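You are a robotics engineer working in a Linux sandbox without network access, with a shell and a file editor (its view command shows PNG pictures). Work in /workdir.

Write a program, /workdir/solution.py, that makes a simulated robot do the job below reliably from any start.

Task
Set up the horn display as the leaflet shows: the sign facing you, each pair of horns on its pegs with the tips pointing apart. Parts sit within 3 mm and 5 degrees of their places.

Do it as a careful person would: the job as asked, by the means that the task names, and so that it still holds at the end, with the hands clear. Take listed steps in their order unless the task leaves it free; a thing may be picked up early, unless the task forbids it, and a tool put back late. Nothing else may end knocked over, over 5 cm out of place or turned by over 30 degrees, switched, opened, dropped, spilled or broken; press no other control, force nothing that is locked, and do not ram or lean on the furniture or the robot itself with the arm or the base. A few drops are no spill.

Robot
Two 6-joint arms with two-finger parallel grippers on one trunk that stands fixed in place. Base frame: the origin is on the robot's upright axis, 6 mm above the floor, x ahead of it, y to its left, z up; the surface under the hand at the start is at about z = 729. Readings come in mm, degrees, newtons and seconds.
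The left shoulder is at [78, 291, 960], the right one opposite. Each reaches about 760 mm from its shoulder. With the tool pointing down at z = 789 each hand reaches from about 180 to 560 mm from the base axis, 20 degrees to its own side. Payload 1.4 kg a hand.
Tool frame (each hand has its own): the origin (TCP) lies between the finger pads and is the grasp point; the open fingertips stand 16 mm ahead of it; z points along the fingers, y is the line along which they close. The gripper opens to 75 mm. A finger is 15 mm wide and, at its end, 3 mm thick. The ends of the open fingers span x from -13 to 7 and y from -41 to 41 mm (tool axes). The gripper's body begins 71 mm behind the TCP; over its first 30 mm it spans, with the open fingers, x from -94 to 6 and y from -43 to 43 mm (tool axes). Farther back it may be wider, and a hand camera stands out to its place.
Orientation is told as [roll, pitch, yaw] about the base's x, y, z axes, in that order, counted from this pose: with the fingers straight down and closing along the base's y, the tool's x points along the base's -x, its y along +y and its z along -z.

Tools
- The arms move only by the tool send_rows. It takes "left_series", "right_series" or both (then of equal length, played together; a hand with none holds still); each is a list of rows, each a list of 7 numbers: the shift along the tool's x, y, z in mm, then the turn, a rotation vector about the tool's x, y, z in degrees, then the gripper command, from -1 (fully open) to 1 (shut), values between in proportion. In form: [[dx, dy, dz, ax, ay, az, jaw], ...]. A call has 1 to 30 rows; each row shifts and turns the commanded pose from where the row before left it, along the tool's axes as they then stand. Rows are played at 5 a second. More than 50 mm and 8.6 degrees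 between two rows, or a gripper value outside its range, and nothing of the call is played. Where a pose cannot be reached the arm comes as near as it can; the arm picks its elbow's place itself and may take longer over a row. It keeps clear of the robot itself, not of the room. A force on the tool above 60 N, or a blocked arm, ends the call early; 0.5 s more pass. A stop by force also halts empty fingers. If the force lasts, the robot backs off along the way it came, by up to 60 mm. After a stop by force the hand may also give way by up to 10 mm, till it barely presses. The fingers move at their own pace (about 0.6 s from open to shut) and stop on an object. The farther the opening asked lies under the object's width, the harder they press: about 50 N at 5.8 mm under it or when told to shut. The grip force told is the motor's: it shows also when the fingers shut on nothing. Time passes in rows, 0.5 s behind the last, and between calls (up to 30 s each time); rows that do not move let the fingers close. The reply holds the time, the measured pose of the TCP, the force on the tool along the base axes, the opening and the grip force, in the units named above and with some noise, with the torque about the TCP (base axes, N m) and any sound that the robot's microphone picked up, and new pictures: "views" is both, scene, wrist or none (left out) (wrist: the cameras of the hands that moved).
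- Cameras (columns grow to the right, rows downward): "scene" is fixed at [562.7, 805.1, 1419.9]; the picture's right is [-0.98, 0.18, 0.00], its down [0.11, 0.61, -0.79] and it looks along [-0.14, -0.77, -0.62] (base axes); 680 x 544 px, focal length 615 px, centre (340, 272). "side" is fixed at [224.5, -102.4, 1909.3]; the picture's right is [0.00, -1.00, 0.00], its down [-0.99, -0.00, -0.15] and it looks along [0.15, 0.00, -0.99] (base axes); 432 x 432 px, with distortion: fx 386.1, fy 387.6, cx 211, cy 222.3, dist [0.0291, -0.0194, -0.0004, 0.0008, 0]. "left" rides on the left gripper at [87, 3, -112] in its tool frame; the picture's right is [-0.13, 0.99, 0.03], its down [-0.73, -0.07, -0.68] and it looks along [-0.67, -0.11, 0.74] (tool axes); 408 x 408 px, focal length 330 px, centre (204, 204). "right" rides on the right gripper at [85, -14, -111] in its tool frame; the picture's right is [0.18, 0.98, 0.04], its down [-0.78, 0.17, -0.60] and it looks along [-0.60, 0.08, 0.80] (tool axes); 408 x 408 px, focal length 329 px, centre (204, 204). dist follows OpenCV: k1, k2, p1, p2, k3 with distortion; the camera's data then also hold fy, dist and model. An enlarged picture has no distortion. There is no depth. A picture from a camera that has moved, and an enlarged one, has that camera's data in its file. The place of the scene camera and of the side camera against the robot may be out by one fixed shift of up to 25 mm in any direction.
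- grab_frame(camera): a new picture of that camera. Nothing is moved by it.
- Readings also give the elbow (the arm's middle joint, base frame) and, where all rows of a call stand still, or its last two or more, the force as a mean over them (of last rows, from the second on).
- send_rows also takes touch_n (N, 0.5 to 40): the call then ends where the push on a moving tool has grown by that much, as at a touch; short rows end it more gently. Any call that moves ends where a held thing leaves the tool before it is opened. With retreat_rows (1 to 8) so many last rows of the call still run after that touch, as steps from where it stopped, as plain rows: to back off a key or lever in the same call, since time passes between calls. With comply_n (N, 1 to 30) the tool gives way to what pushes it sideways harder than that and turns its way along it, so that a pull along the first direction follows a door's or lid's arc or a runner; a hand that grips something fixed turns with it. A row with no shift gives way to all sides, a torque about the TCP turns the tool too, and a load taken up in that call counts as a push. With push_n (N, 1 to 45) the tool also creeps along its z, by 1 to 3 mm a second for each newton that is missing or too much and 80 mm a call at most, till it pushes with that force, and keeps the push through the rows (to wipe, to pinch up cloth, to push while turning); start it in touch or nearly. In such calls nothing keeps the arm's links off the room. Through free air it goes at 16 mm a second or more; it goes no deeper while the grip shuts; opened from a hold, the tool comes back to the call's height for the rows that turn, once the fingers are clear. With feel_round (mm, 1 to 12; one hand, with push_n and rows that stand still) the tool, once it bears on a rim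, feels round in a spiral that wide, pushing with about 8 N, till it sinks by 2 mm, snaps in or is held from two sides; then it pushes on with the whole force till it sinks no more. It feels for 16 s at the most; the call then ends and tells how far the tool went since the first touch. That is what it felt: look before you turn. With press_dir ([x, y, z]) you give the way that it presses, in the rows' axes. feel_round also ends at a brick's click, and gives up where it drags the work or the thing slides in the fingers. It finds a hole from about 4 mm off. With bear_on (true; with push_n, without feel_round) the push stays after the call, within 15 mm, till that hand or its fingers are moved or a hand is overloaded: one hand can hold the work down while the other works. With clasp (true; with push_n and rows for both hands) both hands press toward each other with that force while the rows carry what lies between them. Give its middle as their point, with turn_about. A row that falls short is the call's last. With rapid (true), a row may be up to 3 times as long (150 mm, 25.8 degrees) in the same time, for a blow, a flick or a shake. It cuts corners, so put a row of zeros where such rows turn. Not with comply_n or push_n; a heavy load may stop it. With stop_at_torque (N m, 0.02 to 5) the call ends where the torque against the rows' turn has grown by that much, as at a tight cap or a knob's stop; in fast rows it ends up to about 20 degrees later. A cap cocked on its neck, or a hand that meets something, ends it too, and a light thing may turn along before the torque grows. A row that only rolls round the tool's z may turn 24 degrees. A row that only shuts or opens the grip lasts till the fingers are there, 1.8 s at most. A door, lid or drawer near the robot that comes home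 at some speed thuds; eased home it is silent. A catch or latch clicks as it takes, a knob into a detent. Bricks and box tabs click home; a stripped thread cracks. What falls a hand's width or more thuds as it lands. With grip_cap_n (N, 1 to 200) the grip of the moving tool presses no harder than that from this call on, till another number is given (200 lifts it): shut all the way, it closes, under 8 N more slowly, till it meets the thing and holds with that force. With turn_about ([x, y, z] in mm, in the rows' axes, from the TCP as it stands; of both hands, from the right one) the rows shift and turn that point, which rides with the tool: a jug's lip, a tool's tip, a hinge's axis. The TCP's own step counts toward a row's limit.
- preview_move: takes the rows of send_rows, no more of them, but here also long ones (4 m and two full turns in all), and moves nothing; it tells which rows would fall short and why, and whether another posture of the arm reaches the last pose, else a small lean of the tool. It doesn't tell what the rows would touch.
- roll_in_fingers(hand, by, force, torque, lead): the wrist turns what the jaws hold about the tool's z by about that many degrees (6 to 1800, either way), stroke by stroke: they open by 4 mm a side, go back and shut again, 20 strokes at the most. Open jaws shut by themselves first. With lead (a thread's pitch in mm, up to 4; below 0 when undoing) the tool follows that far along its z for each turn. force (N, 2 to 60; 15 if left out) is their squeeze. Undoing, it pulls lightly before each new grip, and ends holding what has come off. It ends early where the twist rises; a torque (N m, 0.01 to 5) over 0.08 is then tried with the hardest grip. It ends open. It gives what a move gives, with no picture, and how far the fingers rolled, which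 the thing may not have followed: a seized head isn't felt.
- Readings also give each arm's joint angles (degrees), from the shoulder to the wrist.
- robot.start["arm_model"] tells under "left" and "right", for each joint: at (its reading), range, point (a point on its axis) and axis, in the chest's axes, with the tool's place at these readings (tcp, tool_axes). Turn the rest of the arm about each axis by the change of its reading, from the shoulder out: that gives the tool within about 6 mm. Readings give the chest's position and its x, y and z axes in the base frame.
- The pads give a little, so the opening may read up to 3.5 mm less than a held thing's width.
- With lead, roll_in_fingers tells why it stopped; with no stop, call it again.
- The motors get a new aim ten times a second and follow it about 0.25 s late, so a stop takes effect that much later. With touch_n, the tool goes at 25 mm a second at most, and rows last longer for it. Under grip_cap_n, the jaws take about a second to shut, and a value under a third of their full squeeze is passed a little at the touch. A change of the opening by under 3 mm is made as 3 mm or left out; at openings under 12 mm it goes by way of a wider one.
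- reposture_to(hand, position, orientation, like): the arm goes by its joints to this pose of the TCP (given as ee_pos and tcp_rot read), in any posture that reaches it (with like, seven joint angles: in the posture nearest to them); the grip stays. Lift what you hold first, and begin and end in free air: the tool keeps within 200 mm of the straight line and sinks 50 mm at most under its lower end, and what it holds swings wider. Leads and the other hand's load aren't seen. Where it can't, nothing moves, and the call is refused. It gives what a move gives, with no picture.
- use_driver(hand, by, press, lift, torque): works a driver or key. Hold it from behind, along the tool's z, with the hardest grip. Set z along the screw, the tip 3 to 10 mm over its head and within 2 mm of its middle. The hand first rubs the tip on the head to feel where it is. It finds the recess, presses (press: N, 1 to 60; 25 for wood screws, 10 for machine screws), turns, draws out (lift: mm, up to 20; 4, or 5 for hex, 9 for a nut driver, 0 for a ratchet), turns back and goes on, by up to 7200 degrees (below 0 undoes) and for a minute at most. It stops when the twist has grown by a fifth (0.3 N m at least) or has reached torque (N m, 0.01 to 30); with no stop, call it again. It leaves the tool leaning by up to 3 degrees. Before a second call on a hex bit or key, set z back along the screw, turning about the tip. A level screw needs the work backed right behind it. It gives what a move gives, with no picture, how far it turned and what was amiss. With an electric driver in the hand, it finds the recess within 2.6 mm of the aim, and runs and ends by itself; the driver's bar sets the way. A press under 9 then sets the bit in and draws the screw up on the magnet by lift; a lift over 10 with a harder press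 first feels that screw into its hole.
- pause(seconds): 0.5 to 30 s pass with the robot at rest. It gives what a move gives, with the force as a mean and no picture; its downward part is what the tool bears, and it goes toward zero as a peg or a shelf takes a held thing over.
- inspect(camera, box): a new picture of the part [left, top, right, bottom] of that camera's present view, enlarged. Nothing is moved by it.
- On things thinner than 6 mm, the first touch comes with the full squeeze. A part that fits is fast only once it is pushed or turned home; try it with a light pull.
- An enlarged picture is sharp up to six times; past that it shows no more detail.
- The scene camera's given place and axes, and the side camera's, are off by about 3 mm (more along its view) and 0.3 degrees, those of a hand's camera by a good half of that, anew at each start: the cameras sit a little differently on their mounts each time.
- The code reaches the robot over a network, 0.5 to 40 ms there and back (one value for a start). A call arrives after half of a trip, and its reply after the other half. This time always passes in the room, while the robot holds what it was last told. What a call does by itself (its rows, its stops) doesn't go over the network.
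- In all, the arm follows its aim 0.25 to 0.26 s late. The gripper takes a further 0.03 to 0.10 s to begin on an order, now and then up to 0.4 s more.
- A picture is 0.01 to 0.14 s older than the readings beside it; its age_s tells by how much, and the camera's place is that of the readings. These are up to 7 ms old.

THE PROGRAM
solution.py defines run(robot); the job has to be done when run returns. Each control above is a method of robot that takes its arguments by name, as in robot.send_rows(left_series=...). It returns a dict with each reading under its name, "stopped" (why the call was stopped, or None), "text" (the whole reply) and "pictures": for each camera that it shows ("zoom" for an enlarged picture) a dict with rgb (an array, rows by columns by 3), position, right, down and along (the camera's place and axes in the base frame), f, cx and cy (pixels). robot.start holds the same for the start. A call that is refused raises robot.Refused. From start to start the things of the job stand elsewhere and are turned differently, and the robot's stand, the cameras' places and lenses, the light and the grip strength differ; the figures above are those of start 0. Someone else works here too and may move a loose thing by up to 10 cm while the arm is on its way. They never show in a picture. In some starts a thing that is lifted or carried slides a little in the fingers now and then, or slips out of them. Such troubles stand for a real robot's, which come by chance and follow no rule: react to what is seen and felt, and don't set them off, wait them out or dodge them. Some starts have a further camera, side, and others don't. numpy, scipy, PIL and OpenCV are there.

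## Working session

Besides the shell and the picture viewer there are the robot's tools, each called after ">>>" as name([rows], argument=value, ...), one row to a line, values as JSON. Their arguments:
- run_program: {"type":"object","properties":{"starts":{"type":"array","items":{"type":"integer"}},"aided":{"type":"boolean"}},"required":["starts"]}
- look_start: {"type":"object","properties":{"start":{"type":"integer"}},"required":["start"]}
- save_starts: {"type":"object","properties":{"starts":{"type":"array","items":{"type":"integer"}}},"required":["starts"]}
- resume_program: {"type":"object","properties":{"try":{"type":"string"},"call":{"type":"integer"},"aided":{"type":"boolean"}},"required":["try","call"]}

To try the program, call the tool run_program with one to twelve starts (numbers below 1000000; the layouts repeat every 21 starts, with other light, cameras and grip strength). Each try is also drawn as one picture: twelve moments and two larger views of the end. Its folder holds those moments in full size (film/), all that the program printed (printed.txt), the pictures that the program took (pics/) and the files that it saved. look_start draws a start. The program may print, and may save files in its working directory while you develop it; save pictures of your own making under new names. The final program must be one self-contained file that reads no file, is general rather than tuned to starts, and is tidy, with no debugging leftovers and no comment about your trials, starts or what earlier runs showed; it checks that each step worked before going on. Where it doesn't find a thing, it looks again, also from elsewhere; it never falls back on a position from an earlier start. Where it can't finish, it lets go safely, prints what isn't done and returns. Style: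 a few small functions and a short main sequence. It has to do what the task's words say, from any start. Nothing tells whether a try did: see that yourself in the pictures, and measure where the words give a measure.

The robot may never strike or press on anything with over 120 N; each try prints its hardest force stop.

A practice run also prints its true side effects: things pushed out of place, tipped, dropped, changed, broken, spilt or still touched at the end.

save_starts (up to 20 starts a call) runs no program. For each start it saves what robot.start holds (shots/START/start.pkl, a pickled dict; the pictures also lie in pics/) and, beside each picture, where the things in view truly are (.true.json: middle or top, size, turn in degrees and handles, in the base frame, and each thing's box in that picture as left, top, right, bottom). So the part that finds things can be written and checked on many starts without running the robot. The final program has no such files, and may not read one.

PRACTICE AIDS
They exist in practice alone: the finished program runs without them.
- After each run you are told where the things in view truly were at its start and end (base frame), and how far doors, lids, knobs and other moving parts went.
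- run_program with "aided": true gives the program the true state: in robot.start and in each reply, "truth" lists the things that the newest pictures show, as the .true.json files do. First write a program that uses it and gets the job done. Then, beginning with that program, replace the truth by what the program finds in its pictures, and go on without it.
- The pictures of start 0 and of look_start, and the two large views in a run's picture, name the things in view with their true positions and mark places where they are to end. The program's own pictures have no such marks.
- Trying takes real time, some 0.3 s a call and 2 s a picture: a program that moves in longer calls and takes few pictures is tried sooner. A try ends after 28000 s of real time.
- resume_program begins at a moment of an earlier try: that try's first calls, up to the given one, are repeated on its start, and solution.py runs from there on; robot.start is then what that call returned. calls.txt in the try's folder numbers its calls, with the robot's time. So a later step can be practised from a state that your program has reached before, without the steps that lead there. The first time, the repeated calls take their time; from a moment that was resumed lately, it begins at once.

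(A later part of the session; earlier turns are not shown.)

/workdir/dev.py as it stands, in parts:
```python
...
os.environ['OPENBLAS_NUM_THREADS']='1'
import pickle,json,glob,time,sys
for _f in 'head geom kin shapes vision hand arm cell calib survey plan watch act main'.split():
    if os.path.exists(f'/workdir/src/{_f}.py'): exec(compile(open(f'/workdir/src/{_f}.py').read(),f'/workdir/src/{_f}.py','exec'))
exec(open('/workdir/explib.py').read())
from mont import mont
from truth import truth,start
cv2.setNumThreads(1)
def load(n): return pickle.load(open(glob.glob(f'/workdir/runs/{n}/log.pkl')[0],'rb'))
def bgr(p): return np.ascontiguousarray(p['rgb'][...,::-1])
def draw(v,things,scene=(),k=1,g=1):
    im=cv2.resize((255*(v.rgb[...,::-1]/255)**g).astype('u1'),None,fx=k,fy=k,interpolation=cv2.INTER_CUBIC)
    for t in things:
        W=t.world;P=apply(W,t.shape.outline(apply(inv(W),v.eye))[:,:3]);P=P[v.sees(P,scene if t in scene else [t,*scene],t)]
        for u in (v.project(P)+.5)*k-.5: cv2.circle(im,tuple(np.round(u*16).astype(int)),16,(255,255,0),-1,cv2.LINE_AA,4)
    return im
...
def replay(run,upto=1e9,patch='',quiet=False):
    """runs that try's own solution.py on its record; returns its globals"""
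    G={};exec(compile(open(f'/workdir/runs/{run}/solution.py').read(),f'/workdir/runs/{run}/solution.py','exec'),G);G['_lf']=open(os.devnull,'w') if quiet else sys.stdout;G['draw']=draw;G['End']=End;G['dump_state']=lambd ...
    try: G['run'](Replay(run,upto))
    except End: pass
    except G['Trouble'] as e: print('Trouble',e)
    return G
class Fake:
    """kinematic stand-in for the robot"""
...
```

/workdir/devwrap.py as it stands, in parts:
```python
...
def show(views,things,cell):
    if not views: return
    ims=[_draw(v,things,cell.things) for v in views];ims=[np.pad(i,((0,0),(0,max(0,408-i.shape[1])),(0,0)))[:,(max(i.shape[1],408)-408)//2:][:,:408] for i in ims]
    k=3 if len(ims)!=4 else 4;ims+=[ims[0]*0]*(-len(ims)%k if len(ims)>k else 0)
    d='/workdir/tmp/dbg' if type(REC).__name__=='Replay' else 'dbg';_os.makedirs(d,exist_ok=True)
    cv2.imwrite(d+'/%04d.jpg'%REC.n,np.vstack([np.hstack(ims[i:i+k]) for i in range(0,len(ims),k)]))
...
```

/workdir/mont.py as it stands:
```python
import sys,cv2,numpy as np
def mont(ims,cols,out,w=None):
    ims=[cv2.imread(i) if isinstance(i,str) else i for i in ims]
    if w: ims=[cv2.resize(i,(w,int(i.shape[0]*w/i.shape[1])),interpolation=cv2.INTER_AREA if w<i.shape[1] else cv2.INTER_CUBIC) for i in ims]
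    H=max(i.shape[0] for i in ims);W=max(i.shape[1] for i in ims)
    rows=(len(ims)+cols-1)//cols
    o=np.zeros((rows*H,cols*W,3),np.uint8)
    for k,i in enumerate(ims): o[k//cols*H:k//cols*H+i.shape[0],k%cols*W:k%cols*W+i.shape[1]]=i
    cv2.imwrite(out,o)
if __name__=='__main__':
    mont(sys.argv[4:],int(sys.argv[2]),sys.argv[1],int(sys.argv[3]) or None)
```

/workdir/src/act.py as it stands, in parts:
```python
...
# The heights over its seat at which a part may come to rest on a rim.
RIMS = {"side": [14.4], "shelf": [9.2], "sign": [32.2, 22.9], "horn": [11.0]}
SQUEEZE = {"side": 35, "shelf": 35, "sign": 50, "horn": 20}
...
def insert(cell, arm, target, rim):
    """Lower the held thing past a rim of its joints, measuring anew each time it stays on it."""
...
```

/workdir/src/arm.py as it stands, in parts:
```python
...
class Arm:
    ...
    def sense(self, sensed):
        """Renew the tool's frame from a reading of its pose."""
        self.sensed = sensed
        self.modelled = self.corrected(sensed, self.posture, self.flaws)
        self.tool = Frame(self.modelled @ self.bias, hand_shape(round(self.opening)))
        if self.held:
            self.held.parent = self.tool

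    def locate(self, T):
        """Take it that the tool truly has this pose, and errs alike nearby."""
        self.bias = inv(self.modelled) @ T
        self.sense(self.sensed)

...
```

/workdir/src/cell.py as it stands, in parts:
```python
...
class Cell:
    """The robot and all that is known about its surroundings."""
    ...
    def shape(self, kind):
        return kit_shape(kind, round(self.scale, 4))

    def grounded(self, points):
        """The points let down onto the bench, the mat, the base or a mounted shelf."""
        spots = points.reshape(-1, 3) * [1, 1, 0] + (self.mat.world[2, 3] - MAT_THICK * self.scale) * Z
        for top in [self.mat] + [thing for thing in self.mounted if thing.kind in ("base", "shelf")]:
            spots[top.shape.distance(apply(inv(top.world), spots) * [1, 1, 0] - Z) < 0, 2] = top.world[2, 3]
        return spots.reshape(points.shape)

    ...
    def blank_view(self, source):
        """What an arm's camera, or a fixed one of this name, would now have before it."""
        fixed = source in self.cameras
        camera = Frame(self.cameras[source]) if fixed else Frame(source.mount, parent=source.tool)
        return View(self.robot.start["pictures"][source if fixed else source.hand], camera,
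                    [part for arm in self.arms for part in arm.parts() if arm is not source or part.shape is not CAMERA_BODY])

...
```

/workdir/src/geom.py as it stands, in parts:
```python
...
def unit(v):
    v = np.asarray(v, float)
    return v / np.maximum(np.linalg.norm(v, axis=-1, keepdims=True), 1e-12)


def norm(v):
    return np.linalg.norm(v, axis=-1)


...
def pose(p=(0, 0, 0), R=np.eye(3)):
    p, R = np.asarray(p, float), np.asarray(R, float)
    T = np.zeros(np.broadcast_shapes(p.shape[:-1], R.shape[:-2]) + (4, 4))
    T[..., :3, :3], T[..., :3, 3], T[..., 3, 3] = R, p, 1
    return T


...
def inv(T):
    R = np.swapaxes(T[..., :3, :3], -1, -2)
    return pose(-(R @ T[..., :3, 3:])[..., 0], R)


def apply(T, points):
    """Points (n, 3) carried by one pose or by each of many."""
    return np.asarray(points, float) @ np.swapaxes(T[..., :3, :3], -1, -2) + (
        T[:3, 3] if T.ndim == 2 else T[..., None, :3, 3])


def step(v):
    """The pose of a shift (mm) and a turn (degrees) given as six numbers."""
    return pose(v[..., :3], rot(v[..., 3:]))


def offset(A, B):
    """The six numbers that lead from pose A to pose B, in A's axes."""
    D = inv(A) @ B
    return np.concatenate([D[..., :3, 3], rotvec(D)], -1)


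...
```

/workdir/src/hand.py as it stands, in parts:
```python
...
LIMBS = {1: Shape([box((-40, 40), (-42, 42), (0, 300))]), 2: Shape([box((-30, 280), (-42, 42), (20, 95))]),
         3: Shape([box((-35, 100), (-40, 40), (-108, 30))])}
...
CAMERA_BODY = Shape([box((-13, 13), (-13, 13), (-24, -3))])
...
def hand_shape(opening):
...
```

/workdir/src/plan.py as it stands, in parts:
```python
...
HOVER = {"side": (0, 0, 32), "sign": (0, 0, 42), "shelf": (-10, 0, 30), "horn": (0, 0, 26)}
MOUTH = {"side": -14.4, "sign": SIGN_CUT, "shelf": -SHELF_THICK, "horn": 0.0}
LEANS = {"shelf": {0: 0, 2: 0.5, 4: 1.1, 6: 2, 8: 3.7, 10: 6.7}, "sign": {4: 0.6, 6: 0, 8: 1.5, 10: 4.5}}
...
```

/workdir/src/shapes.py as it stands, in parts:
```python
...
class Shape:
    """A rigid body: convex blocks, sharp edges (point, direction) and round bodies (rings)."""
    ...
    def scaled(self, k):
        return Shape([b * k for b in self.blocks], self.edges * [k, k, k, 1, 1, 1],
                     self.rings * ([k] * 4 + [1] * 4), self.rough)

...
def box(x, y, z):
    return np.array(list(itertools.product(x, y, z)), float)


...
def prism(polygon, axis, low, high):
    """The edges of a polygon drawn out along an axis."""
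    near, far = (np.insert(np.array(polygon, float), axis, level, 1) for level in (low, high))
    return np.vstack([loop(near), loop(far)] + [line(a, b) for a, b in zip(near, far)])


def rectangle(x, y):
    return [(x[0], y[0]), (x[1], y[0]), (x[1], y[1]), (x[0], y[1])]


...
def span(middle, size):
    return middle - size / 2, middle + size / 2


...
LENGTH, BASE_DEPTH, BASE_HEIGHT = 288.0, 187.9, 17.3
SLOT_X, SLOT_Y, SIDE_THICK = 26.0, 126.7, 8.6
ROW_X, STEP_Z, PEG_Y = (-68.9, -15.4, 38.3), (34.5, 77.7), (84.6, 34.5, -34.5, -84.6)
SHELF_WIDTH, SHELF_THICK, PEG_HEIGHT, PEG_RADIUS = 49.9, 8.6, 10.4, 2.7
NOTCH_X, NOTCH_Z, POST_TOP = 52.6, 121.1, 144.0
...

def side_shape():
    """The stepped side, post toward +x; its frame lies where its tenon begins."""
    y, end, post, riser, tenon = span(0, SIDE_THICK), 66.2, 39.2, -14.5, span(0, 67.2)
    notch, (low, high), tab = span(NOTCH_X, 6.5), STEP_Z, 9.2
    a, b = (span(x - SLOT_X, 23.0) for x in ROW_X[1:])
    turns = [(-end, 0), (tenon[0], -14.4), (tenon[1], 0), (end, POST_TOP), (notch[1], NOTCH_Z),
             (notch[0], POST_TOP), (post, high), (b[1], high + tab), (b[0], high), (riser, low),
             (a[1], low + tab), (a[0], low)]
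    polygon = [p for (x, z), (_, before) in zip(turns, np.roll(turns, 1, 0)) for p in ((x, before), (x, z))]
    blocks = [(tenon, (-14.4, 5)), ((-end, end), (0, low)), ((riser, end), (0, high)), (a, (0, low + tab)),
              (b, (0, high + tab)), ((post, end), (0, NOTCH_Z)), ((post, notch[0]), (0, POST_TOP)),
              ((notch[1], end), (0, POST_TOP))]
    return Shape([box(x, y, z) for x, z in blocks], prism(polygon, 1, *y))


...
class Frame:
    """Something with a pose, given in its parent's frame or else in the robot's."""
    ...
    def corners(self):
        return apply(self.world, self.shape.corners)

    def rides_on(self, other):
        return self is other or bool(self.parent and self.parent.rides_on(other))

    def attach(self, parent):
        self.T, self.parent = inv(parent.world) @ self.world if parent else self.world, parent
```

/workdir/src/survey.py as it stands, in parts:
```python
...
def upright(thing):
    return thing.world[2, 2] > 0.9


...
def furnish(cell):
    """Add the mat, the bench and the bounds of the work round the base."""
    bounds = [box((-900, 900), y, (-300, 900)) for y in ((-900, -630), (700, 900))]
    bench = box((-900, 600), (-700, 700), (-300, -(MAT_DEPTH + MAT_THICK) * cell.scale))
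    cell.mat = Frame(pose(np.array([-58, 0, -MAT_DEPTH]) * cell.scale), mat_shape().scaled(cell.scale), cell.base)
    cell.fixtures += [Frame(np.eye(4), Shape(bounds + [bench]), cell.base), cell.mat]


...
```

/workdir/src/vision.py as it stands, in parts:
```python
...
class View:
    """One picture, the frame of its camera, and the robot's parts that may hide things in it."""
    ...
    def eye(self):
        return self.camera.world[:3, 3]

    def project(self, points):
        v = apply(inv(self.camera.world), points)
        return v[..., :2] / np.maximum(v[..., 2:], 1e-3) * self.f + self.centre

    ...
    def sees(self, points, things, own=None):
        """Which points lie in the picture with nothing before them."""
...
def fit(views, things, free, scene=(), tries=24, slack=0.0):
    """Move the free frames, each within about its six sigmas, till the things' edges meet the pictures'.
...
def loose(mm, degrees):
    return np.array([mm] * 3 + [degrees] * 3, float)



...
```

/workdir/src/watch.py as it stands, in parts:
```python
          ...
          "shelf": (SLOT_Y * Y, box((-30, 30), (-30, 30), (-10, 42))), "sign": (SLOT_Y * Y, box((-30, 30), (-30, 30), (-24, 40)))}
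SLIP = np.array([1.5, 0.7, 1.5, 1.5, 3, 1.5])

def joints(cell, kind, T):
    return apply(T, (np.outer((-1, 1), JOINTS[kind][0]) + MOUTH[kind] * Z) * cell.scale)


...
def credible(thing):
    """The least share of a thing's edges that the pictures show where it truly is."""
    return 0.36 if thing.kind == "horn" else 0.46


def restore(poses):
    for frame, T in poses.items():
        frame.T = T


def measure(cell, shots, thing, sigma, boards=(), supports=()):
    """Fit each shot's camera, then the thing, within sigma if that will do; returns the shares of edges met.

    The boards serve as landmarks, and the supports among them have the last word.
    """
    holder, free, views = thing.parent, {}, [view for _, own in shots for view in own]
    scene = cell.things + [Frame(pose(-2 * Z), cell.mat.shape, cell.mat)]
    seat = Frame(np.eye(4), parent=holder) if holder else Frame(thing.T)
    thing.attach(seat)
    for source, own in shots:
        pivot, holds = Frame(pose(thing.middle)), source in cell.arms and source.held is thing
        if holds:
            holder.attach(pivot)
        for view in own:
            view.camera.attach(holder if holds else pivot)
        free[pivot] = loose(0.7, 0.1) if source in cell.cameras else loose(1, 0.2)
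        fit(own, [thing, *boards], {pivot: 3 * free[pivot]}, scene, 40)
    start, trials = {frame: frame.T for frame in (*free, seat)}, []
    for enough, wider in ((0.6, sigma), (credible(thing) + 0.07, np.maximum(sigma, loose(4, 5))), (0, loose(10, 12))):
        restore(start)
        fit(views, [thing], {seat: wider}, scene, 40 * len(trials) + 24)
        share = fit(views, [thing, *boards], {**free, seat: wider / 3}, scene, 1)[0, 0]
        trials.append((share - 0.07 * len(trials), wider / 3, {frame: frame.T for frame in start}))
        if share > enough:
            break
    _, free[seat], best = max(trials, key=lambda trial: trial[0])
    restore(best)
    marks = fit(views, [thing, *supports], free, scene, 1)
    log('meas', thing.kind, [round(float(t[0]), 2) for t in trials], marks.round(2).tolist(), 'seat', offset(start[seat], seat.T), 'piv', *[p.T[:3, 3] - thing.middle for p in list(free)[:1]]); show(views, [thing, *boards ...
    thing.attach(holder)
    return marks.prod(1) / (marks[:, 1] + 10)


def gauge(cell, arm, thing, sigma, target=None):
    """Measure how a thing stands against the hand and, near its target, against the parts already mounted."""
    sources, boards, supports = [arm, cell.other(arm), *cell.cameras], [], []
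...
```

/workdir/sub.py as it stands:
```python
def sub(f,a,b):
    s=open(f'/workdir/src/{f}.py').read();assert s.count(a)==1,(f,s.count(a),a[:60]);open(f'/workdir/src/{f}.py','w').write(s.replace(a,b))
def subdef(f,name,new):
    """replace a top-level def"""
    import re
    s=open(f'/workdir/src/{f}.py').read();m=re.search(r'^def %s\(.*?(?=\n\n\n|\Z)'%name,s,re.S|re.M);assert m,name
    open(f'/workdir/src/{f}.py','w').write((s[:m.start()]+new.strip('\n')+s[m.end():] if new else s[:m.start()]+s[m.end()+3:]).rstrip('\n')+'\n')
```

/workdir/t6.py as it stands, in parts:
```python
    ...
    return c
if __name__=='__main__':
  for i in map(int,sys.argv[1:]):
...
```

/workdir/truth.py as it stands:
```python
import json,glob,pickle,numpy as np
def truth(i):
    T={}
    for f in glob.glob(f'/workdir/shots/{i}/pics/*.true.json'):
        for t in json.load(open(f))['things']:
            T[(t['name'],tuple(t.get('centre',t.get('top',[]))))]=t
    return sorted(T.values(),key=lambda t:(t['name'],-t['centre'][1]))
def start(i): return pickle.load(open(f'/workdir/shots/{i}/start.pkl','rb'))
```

```bash
cd /workdir && cat > cases.py <<'E'
# cases.py RUN : replays a try and stores every measure() call's inputs in tmp/cases_RUN.pkl ; load with cases(RUN)
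from dev import *
PATCH='''
import pickle
_m=measure;_out=open(OUT,'wb');show=lambda *a:0
def measure(cell,shots,thing,sigma,boards=(),supports=(),*a,**k):
    ix=cell.things.index;A=cell.arms
    def src(s): return A.index(s) if s in A else s
    def scr(f): return (f.world,[j for j in LIMBS if LIMBS[j] is f.shape] or ('cam' if f.shape is CAMERA_BODY else round(2*abs(f.shape.blocks[2][:,1]).min())),[i for i,a in enumerate(A) if f.rides_on(a.tool)])
    d=dict(n=REC.n,scale=cell.scale,things=[(t.world,t.kind,t.colour) for t in cell.things],mat=cell.mat.T,cameras=dict(cell.cameras),mounted=[ix(t) for t in cell.mounted],
      arms=[dict(flaws=a.flaws,bias=a.bias,mount=a.mount,told_mount=a.told_mount,posture=a.posture,opening=a.opening,sensed=a.sensed,held=a.held and ix(a.held)) for a in A],
      holder=[i for i,a in enumerate(A) if thing.parent is a.tool],thing=ix(thing),sigma=sigma,boards=[ix(b) for b in boards],supports=[ix(b) for b in supports],truth=REC.truth,
      shots=[(src(s),[dict(png=cv2.imencode('.png',v.rgb,[16,1])[1],f=v.f,cx=v.centre[0]+.5,cy=v.centre[1]+.5,T=v.camera.world,screens=[scr(f) for f in v.screens]) for v in vs]) for s,vs in shots])
    r=_m(cell,shots,thing,sigma,boards,supports,*a,**k);d['result']=thing.world;d['shares']=r
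    pickle.dump(d,_out);_out.flush();return r
'''
def cases(run):
    f=open(f'/workdir/tmp/cases_{run}.pkl','rb')
    while True:
        try: yield pickle.load(f)
        except EOFError: return
_F=[]
def ortho(T): return step(offset(np.eye(4),T))
def build(d):
    if not _F: _F.append(Fake(0))
    c=Cell(_F[0]);c.scale=d['scale'];c.cameras={k:ortho(T) for k,T in d['cameras'].items()};c.things=[]
    for T,k,col in d['things']: c.things.append(Frame(ortho(T),leaflet_shape() if k=='leaflet' else c.shape(k),kind=k));c.things[-1].colour=col
    c.base=c.things[0];furnish(c);c.mat.T=d['mat'];c.mounted=[c.things[i] for i in d['mounted']];thing=c.things[d['thing']];c.unknown=[]
    for a,e in zip(c.arms,d['arms']):
        a.__dict__.update(e);a.bias=ortho(a.bias);a.held=None;a.sense(a.sensed);a.held=e['held'] and c.things[e['held']]
    for i in d['holder']: thing.attach(c.arms[i].tool)
    shots=[]
    for s,vs in d['shots']:
        s=c.arms[s] if isinstance(s,int) else s;L=[]
        for v in vs:
            p=dict(v,rgb=cv2.imdecode(v['png'],1))
            if s is None: L.append(View(p,Frame(ortho(v['T'])),[Frame(T,LIMBS[k[0]] if isinstance(k,list) else CAMERA_BODY if k=='cam' else hand_shape(k)) for T,k,_ in v['screens']]))
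            else: b=c.blank_view(s);L.append(View(p,b.camera,b.screens))
        shots.append((s,L))
    return c,shots,thing,np.array(d['sigma']),[c.things[i] for i in d['boards']],[c.things[i] for i in d['supports']]
log=show=lambda *a:0
leaflet_shape=functools.lru_cache(None)(leaflet_shape)
if __name__=='__main__':
    for run in sys.argv[1:]: replay(run,patch="OUT='/workdir/tmp/cases_%s.pkl'"%run+PATCH,quiet=True)
E
(time python cases.py 021_start14 > tmp/c1.txt 2>&1 & python cases.py 021_start7 021_start2 > tmp/c2.txt 2>&1; wait); tail -n 3 tmp/c1.txt tmp/c2.txt; ls -la tmp/cases*
```

```text
==> tmp/c1.txt <==
Not done: right black horn, left blue horn.
TRUE 0/-0 0/-0 1/-0 1/-0 1/-0 1/2 0/-0 59/-178 1/1 1/1 1/3 1/2 1/-1 1/1 400/-63t107 1/2 448/117t107
calls 1745 real 177 cpu 176 MB 203

==> tmp/c2.txt <==
Not done: sign, left black horn, right red horn, right black horn, left red horn, left blue horn, right green horn, right blue horn, left green horn, left white horn, right gold horn, right white horn, left gold horn.
TRUE 0/-0 0/-0 1/-0 2/1 535/7t62 371/-102 373/-61 320/78 425/119 144/-111 270/80 185/69 322/-100 209/-158 472/26 265/22 417/-154
calls 697 real 163 cpu 378 MB 225
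-rw-r--r-- 1 agent agent 220727507 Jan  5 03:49 tmp/cases_021_start14.pkl
-rw-r--r-- 1 agent agent 100899524 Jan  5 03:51 tmp/cases_021_start2.pkl
-rw-r--r-- 1 agent agent 103892520 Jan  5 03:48 tmp/cases_021_start7.pkl
real	2m57.035s
user	2m55.307s
sys	0m0.504s
```

```bash
cd /workdir && cat > tmp/a.py <<'E'
from cases import *
best=[]
for run in ('021_start14','021_start7','021_start2'):
  for d in cases(run):
    if d['things'][d['thing']][1]!='side': break
    if d['shares'][0]<.68: continue
    c,shots,thing,*_=build(d)
    for s,vs in shots:
      for v in vs:
        e=apply(inv(thing.world),v.eye)
        for nm,p in (('tab',(-41,0,39)),('tab',(12,0,82)),('ten',(30,0,-10)),('ten',(-30,0,-10))):
            P=apply(thing.world,(p+box((-12,0,12),(5*np.sign(e[1]),),(-5,5)))*c.scale)
            if v.sees(P,c.things,thing).all(): best.append((nm,v.f/norm(e-p)*abs(unit(e-p)[1])**2,p,v,thing,c))
ims=[]
for nm in ('tab','ten'):
  for _,m,p,v,thing,c in sorted([b for b in best if b[0]==nm],key=lambda b:-b[1])[:6:2]:
    t=Frame(thing.world,thing.shape);fit([v],[t],{t:loose(1,.5)})
    u=v.project(apply(t.T,np.array(p)*c.scale));r=int(18*v.f/norm(v.eye-t.middle));k=400/(2*r)
    im=draw(v,[t],k=k,g=.8);im=np.pad(im,((200,200),(200,200),(0,0)));x,y=((u+.5)*k).astype(int);ims.append(im[y:y+400,x:x+400])
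cv2.imwrite('tmp/m.png',np.vstack([np.hstack(ims[:3]),np.hstack(ims[3:])]))
E
python - < tmp/a.py
```

```text
(no output)
```

View /workdir/tmp/m.png

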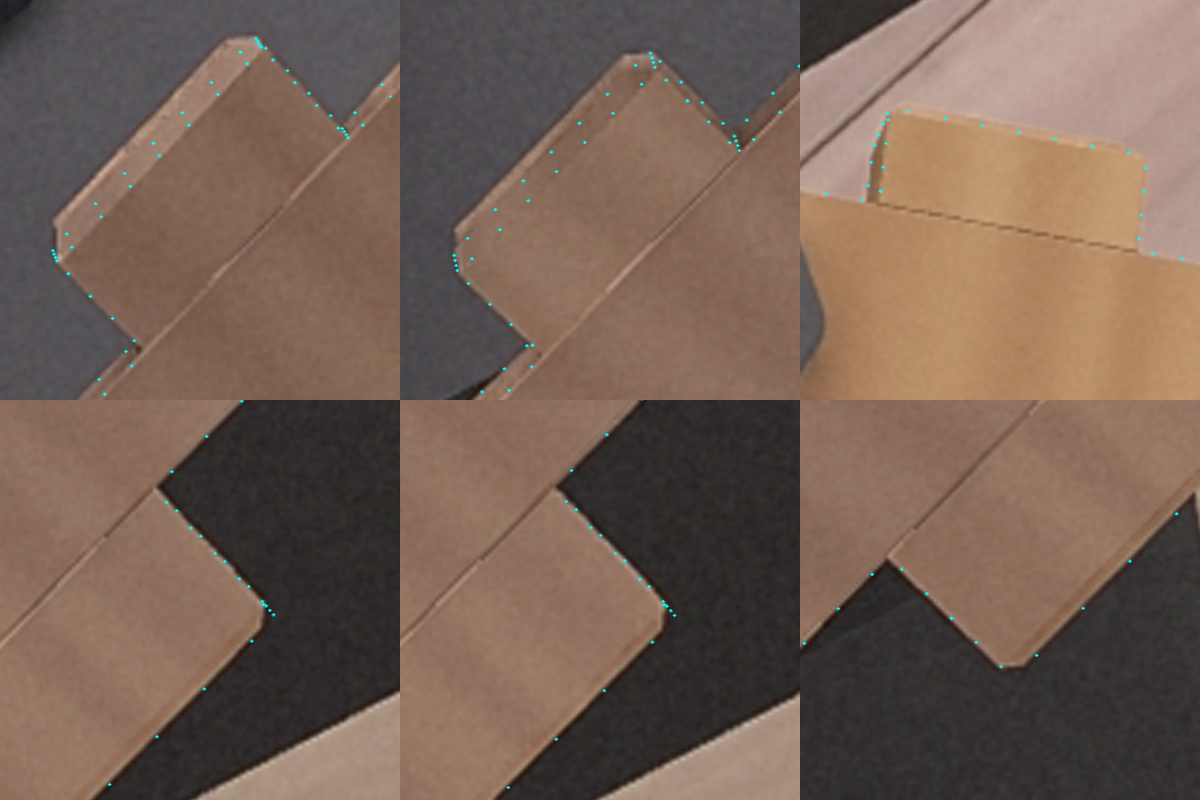

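```bash
cd /workdir && cat > tmp/b.py <<'E'
from sub import *
subdef('shapes','side_shape','''
def tongue(x, width, root, length):
    """A tab or a tenon with a chamfered end."""
    levels = ((0, root), (0, root + length - CHAMFER * np.sign(length)), (2 * CHAMFER, root + length))
    loops = [np.insert(rectangle(span(x, width - less), span(0, SIDE_THICK - less)), 2, z, 1) for less, z in levels]
    return Shape([np.vstack(loops)], np.vstack([*map(loop, loops), *map(line, *loops[:2])]))


def side_shape():
    """The stepped side, post toward +x; its frame lies where its tenon begins."""
    y, end, post, riser, notch, (low, high) = span(0, SIDE_THICK), 66.2, 39.2, -14.5, span(NOTCH_X, 6.5), STEP_Z
    turns = [(-end, 0), (end, POST_TOP), (notch[1], NOTCH_Z), (notch[0], POST_TOP), (post, high), (riser, low)]
    polygon = [p for (x, z), (_, before) in zip(turns, np.roll(turns, 1, 0)) for p in ((x, before), (x, z))]
    blocks = [((-end, end), low), ((riser, end), high), ((post, end), NOTCH_Z), ((post, notch[0]), POST_TOP),
              ((notch[1], end), POST_TOP)]
    body = Shape([box(x, y, (0, z)) for x, z in blocks], prism(polygon, 1, *y))
    tabs = [tongue(x - SLOT_X, 23.0, z, TAB_HEIGHT) for x, z in zip(ROW_X[1:], STEP_Z)]
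    return sum(tabs, body + tongue(0, 67.2, 0, -TENON_DEPTH))
''')
sub('shapes',"SLOT_X, SLOT_Y, SIDE_THICK = 26.0, 126.7, 8.6\n","SLOT_X, SLOT_Y, SIDE_THICK, TENON_DEPTH, TAB_HEIGHT, CHAMFER = 26.0, 126.7, 8.6, 15.0, 10.3, 1.6\n")
E
python - < tmp/b.py; cat > tmp/a.py <<'E'
from cases import *
import dev
V=[]
for run in ('021_start14','021_start7','021_start2'):
  for d in cases(run):
    if d['things'][d['thing']][1]!='side': break
    if d['shares'][0]<.68: continue
    c,shots,thing,*_=build(d)
    for s,vs in shots:
      for v in vs:
        e=apply(inv(thing.world),v.eye)-thing.shape.middle
        if abs(unit(e)[1])>.4 and v.f/norm(e)>2.2: V.append((v,thing.world,c.scale))
print(len(V));V=V[::max(1,len(V)//25)]
def score():
    sh=dev.side_shape();o=[];S={}
    for v,T,k in V:
        if k not in S: S[k]=sh.scaled(k)
        t=Frame(T,S[k]);o.append(fit([v],[t],{t:loose(1,.5)},tries=4)[0])
    o=np.array(o);return round(o.prod(1).sum()/o[:,1].sum(),3)
for name,vals in (('TAB_HEIGHT',(9.8,10,10.2,10.4,10.6,10.8)),('TENON_DEPTH',(14.4,14.6,14.8,15,15.2,15.4)),('CHAMFER',(1.2,1.4,1.6,1.8,2)))*2:
    r=[]
    for x in vals: setattr(dev,name,x);r.append(score())
    setattr(dev,name,vals[np.argmax(r)]);print(name,*zip(vals,map(float,r)))
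E
python - < tmp/a.py
```

```text
62
TAB_HEIGHT (9.8, 0.584) (10, 0.606) (10.2, 0.626) (10.4, 0.64) (10.6, 0.648) (10.8, 0.645)
TENON_DEPTH (14.4, 0.652) (14.6, 0.649) (14.8, 0.646) (15, 0.648) (15.2, 0.642) (15.4, 0.632)
CHAMFER (1.2, 0.633) (1.4, 0.641) (1.6, 0.652) (1.8, 0.644) (2, 0.622)
TAB_HEIGHT (9.8, 0.587) (10, 0.605) (10.2, 0.627) (10.4, 0.644) (10.6, 0.652) (10.8, 0.653)
TENON_DEPTH (14.4, 0.653) (14.6, 0.648) (14.8, 0.645) (15, 0.645) (15.2, 0.633) (15.4, 0.631)
CHAMFER (1.2, 0.624) (1.4, 0.646) (1.6, 0.653) (1.8, 0.649) (2, 0.629)
```

```bash
cd /workdir && cat > tmp/a.py <<'E'
from cases import *
np.set_printoptions(precision=1,suppress=True,linewidth=160)
for run in ('021_start14','021_start7','021_start2'):
    d=next(cases(run));c,*_=build(d)
    print(np.array([t.T[2,3]-c.grounded(t.T[:3,3])[2] for t in c.things if t.kind=='horn' and upright(t)]),np.array([t.corners[:,2].min()-c.grounded(t.T[:3,3])[2] for t in c.things if t.kind in('sign','side','shelf','base')]))
E
python - < tmp/a.py; cat > tmp/b.py <<'E'
from sub import *
sub('shapes',"8.6, 15.0, 10.3, 1.6","8.6, 14.4, 10.7, 1.6")
sub('shapes',"self.T, self.parent = inv(parent.world) @ self.world if parent else self.world, parent","self.T, self.parent = step(offset(parent.world if parent else np.eye(4), self.world)), parent")
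sub('arm',"self.bias = inv(self.modelled) @ T","self.bias = step(offset(self.modelled, T))")
sub('act','"side": [14.4], "shelf": [9.2]','"side": [TENON_DEPTH], "shelf": [TAB_HEIGHT]')
sub('plan','"side": -14.4','"side": -TENON_DEPTH')
subdef('watch','measure','''
def measure(cell, shots, thing, sigma, boards=(), supports=()):
    """Fit each shot's camera, then the thing, within sigma if that will do; returns the shares of edges met.

    The boards serve as landmarks, and the supports among them have the last word.
    """
    holder, free, views = thing.parent, {}, [view for _, own in shots for view in own]
    scene = cell.things + [Frame(pose(-2 * Z), cell.mat.shape, cell.mat)]
    seat = Frame(np.eye(4), parent=holder) if holder else Frame(thing.T)
    thing.attach(seat)
    for source, own in shots:
        pivot, holds = Frame(pose(thing.middle)), source in cell.arms and source.held is thing
        if holds:
            holder.attach(pivot)
        for view in own:
            view.camera.attach(holder if holds else pivot)
        free[pivot] = loose(0.7, 0.1) if source in cell.cameras else loose(1, 0.2)
    start, trials = {frame: frame.T for frame in (*free, seat)}, []
    for wider in [sigma, np.maximum(sigma, loose(4, 3)), loose(8, 10)] + [FAR_SLIP] * 3 * bool(holder):
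        restore(start)
        for pivot, (_, own) in zip(free, shots):
            fit(own, boards if trials else [thing, *boards], {pivot: 3 * free[pivot]}, scene, 40)
        fit(views, [thing], {seat: wider}, scene, 80 if trials else 24, bool(trials))
        marks = fit(views, [thing, *boards], {**free, seat: np.minimum(wider / 3, 2)}, scene, 8 if trials else 1)
        merit = marks.prod(1).sum() / (marks[:, 1].sum() + 10) + marks[0].prod() / (marks[0, 1] + 10) - 0.05 * bool(trials)
        trials.append((merit, marks[0, 0], {frame: frame.T for frame in start}))
        _, share, best = max(trials, key=lambda trial: trial[0])
        if share > (credible(thing) + 0.1 if len(trials) > 1 else 1 if boards else 0.62):
            break
    restore(best)
    marks = fit(views, [thing, *supports], {**free, seat: sigma / 3}, scene, 1)
    log('meas', thing.kind, [round(float(t[0]), 2) for t in trials], marks.round(2).tolist(), 'seat', offset(start[seat], seat.T), 'piv', *[p.T[:3, 3] - start[p][:3, 3] for p in list(free)[:1]]); show(views, [thing, *boards], cell)
    thing.attach(holder)
    return marks.prod(1) / (marks[:, 1] + 10)
''')
sub('watch',"SLIP = np.array([1.5, 0.7, 1.5, 1.5, 3, 1.5])","SLIP, FAR_SLIP = np.array([1.5, 0.7, 1.5, 1.5, 3, 1.5]), np.array([12, 0.7, 12, 1.5, 14, 1.5])")
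E
python - < tmp/b.py; cat > bench.py <<'E'
# robustness of measure(): python bench.py RUN [kinds] [every]
from cases import *
import dev
np.set_printoptions(precision=1,suppress=True,linewidth=160)
dev.log=dev.show=lambda *a:0
rng=np.random.default_rng(0);R=collections.defaultdict(list);t0=time.time()
kinds=sys.argv[2].split(',');every=int(sys.argv[3])
for run in sys.argv[1].split(','):
  for i,d in enumerate(cases(run)):
    kind=d['things'][d['thing']][1]
    if kind not in kinds or i%every or not d['holder'] or abs(np.linalg.det(d['result'])-1)>2e-3: continue
    def go(seat=np.zeros(6),arm=np.zeros(6),T=None):
        c,shots,thing,sigma,boards,sup=build(d)
        if T is not None: thing.T=T[0];thing.parent.T=T[1]
        thing.T=step(seat)@thing.T;thing.parent.T=thing.parent.T@step(arm)
        sh=dev.measure(c,shots,thing,sigma,boards,sup);return c,thing,sh
    c,ref,sh=go();T=(ref.T,ref.parent.world);c,ref,sh=go(T=T);T=(ref.T,ref.parent.world)
    def err(W,H): return norm(joints(c,kind,W)-joints(c,kind,ref.world)).max() if d['boards'] else norm(joints(c,kind,H)-joints(c,kind,ref.T)).max()
    e=[norm(joints(c,kind,d['result'])-joints(c,kind,ref.world)).max()]
    for mm,deg in ((0,0),(4,2),(15,12)):
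        a=rng.uniform(0,7);_,t,s=go(np.r_[mm*np.cos(a),0,mm*np.sin(a),0,deg*rng.choice([-1,1]),0],np.r_[rng.normal(0,1.5,3),rng.normal(0,.2,3)],T);e.append(err(t.world,t.T))
    R[kind,bool(d['boards'])].append(e+[sh[0]])
    if max(e)>2 and os.environ.get('V'): print(run,d['n'],kind,bool(d['boards']),np.array(e),sh.round(2).tolist(),s.round(2).tolist(),flush=True)
for k,e in R.items(): e=np.array(e);print(k,len(e),'median',np.median(e[:,:4],0),'>1.5:',(e[:,:4]>1.5).sum(0),'>3:',(e[:,:4]>3).sum(0),'share min %.2f med %.2f'%(e[:,4].min(),np.median(e[:,4])))
print(time.time()-t0)
E
(V=1 python bench.py 021_start14 side,horn 3 > tmp/c1.txt 2>&1 & V=1 python bench.py 021_start7,021_start2 side,shelf,sign 4 > tmp/c2.txt 2>&1; wait); cat tmp/c1.txt tmp/c2.txt
```

```text
[2.1 0.8 1.4 0.7 2.4 1.  3.4 1.4 1.6 1.5] [-17.9   7.5   7.6   0.1  -1.   -0.1]
[1.3 0.8 1.2 0.9 2.1 0.3 0.9 1.4 1.  0.5 1.7 0.7] [-17.3   8.4   8.8   0.6  -0.4  -0.6]
[ 1.1  1.5  1.6 -1.2  0.4  1.3  0.5  0.5  3.7  2.2 -0.1  1.5] [-16.8   7.3   6.7   0.2  -0.9  -0.3]
021_start14 175 side False [0.2 0.1 5.8 4.7] [0.69] [0.66]
021_start14 210 side True [0.3 2.8 0.8 1. ] [0.63, 0.64] [0.59, 0.66]
021_start14 253 side False [0.5 0.1 5.3 3.3] [0.63] [0.6]
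021_start14 273 side False [ 0.5  1.4  5.4 10.2] [0.61] [0.5]
021_start14 288 side True [7.  0.6 0.3 0.1] [0.6, 0.65] [0.6, 0.65]
021_start14 305 side True [6.9 0.3 1.9 0.1] [0.61, 0.72] [0.62, 0.72]
021_start14 332 side True [6.9 0.3 0.1 0.1] [0.62, 0.68] [0.61, 0.69]
021_start14 352 side True [ 6.1  0.2  0.1 11.8] [0.62, 0.7] [0.48, 0.65]
021_start14 373 side True [4.7 0.3 0.1 0.2] [0.59, 0.71] [0.59, 0.71]
021_start14 403 side False [0.2 0.1 5.9 1. ] [0.66] [0.65]
021_start14 427 side False [0.6 0.1 4.  1.4] [0.71] [0.7]
021_start14 445 side False [ 0.2  0.1  5.9 17.4] [0.74] [0.41]
021_start14 874 horn True [0.1 0.1 0.1 8.7] [0.62, 0.62] [0.43, 0.61]
021_start14 932 horn False [0.5 0.4 0.8 6.5] [0.54] [0.44]
021_start14 986 horn False [0.1 0.  0.3 9.2] [0.69] [0.57]
021_start14 1020 horn False [0.4 0.2 0.7 7.1] [0.67] [0.56]
021_start14 1031 horn True [0.1 0.1 0.2 9.5] [0.63, 0.6] [0.46, 0.56]
021_start14 1052 horn True [0.1 0.1 0.6 8. ] [0.63, 0.61] [0.47, 0.57]
021_start14 1088 horn True [0.1 0.  0.1 7.9] [0.68, 0.62] [0.5, 0.61]
021_start14 1135 horn True [ 0.1  0.1  0.2 13.9] [0.64, 0.67] [0.53, 0.68]
021_start14 1244 horn False [0.3 0.1 0.5 3.7] [0.61] [0.48]
021_start14 1295 horn False [0.  0.  0.4 2.7] [0.73] [0.62]
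021_start14 1327 horn False [ 9.8  0.2  3.6 27. ] [0.36] [0.43]
021_start14 1386 horn False [ 0.7  0.5  2.9 11.7] [0.55] [0.4]
021_start14 1401 horn True [0.3 0.8 0.7 3.2] [0.56, 0.64] [0.44, 0.64]
021_start14 1436 horn True [ 0.1  0.   0.  10.4] [0.69, 0.63] [0.43, 0.63]
021_start14 1475 horn False [ 0.4  0.5  0.8 20.6] [0.68] [0.46]
021_start14 1507 horn False [ 4.9  0.1  1.9 10.8] [0.42] [0.37]
021_start14 1557 horn True [0.1 0.  0.  5. ] [0.66, 0.61] [0.44, 0.61]
021_start14 1615 horn False [ 0.4  0.1  0.3 12.7] [0.53] [0.43]
021_start14 1625 horn True [ 0.   0.   0.4 11.1] [0.61, 0.59] [0.48, 0.58]
021_start14 1708 horn False [ 0.3  0.2  0.5 13.4] [0.61] [0.52]
021_start14 1719 horn True [0.  0.  0.1 2.7] [0.64, 0.63] [0.48, 0.64]
('side', False) 7 median [0.2 0.1 5.4 3.3] >1.5: [0 0 6 5] >3: [0 0 6 4] share min 0.61 med 0.66
('side', True) 9 median [4.7 0.3 0.3 0.2] >1.5: [5 1 1 1] >3: [5 0 0 1] share min 0.59 med 0.61
('horn', True) 16 median [0.1 0.  0.1 4.1] >1.5: [ 0  0  0 10] >3: [0 0 0 9] share min 0.56 med 0.63
('horn', False) 11 median [ 0.4  0.2  0.7 10.8] >1.5: [ 2  0  3 11] >3: [ 2  0  1 10] share min 0.36 med 0.61
91.17469429969788
021_start7 153 side False [27.7  0.1  5.9  3.1] [0.68] [0.64]
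021_start7 201 side False [0.2 0.1 3.1 1.5] [0.66] [0.66]
021_start7 229 side False [0.1 0.  4.6 2.8] [0.7] [0.69]
021_start7 257 side False [0.5 0.2 3.8 0.6] [0.66] [0.66]
021_start7 310 side False [0.4 0.1 3.8 3.6] [0.64] [0.64]
021_start7 338 side False [ 1.1  0.2  1.4 11.9] [0.65] [0.45]
021_start7 394 shelf False [1.4 0.1 2.7 0.2] [0.76] [0.76]
021_start7 468 shelf False [ 4.9  0.   0.2 15.1] [0.71] [0.43]
021_start7 529 sign False [0.3 0.1 5.8 2.1] [0.8] [0.79]
021_start7 637 sign True [0.2 0.1 0.4 7.9] [0.76, 0.47, 0.61] [0.58, 0.46, 0.6]
021_start7 707 sign True [ 0.9  0.3  0.5 28. ] [0.72, 0.35, 0.61] [0.45, 0.33, 0.54]
021_start2 163 side True [0.4 0.4 3.1 3.1] [0.66, 0.55] [0.65, 0.74]
021_start2 194 side False [0.2 0.1 3.2 1.2] [0.7] [0.69]
021_start2 220 side False [1.2 0.  3.7 3.5] [0.74] [0.71]
021_start2 280 shelf False [0.2 0.1 6.4 0.8] [0.67] [0.67]
021_start2 342 shelf False [0.1 0.1 4.7 0.4] [0.69] [0.69]
021_start2 404 sign False [0.3 0.2 7.9 1.8] [0.77] [0.76]
021_start2 507 sign True [0.1 0.6 2.  3.8] [0.75, 0.65, 0.61] [0.58, 0.65, 0.59]
('side', False) 8 median [0.5 0.1 3.7 2.9] >1.5: [1 0 7 5] >3: [1 0 7 4] share min 0.64 med 0.67
('shelf', False) 4 median [0.8 0.1 3.7 0.6] >1.5: [1 0 3 1] >3: [1 0 2 1] share min 0.67 med 0.70
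('sign', False) 2 median [0.3 0.1 6.9 2. ] >1.5: [0 0 2 2] >3: [0 0 2 0] share min 0.77 med 0.79
('sign', True) 11 median [0.4 0.1 0.5 0.6] >1.5: [0 0 3 4] >3: [0 0 0 3] share min 0.71 med 0.75
('side', True) 3 median [0.4 0.2 0.2 0.1] >1.5: [1 0 1 1] >3: [0 0 1 1] share min 0.66 med 0.70
('shelf', True) 2 median [0.1 0.  0.1 0. ] >1.5: [0 0 0 0] >3: [0 0 0 0] share min 0.66 med 0.67
93.3183045387268
```

```bash
cd /workdir && wc -l src/*.py *.py && cat build.sh
```

```text
   200 src/act.py
   171 src/arm.py
   144 src/calib.py
   159 src/cell.py
    67 src/geom.py
    56 src/hand.py
    12 src/head.py
    50 src/kin.py
   127 src/main.py
   230 src/plan.py
   249 src/shapes.py
   282 src/survey.py
   238 src/vision.py
   113 src/watch.py
    25 bench.py
    44 cases.py
    74 dev.py
    80 devwrap.py
    15 dm.py
    28 exp1.py
    21 exp10.py
    21 exp11.py
    24 exp2.py
    37 exp3.py
    20 exp4.py
     8 exp5.py
    20 exp6.py
    18 exp7.py
    13 exp8.py
    18 exp9.py
    30 explib.py
    10 lag.py
    11 mont.py
     9 recs.py
    11 rr.py
    14 selfdata.py
  2196 solution.py
    17 stiff.py
     7 sub.py
    11 t1.py
    17 t2.py
    25 t3.py
    24 t4.py
    12 t5.py
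    37 t6.py
    18 t7.py
    27 t8.py
     8 t9.py
     8 truth.py
  5056 total
#!/bin/bash
# build.sh EXP.py : development build; build.sh alone : final build
cd /workdir
F=""; for m in head geom kin shapes vision hand arm cell calib survey plan watch act main; do [ -f src/$m.py ] && F="$F src/$m.py"; done
if [ -z "$1" ]; then cat $F > solution.py; else (echo "import os;os.environ.update(OPENBLAS_NUM_THREADS=str(1))"; cat $F; echo "_run=globals().get('run')"; cat devwrap.py "$@") > solution.py; fi
python -m py_compile solution.py && wc -l solution.py
```

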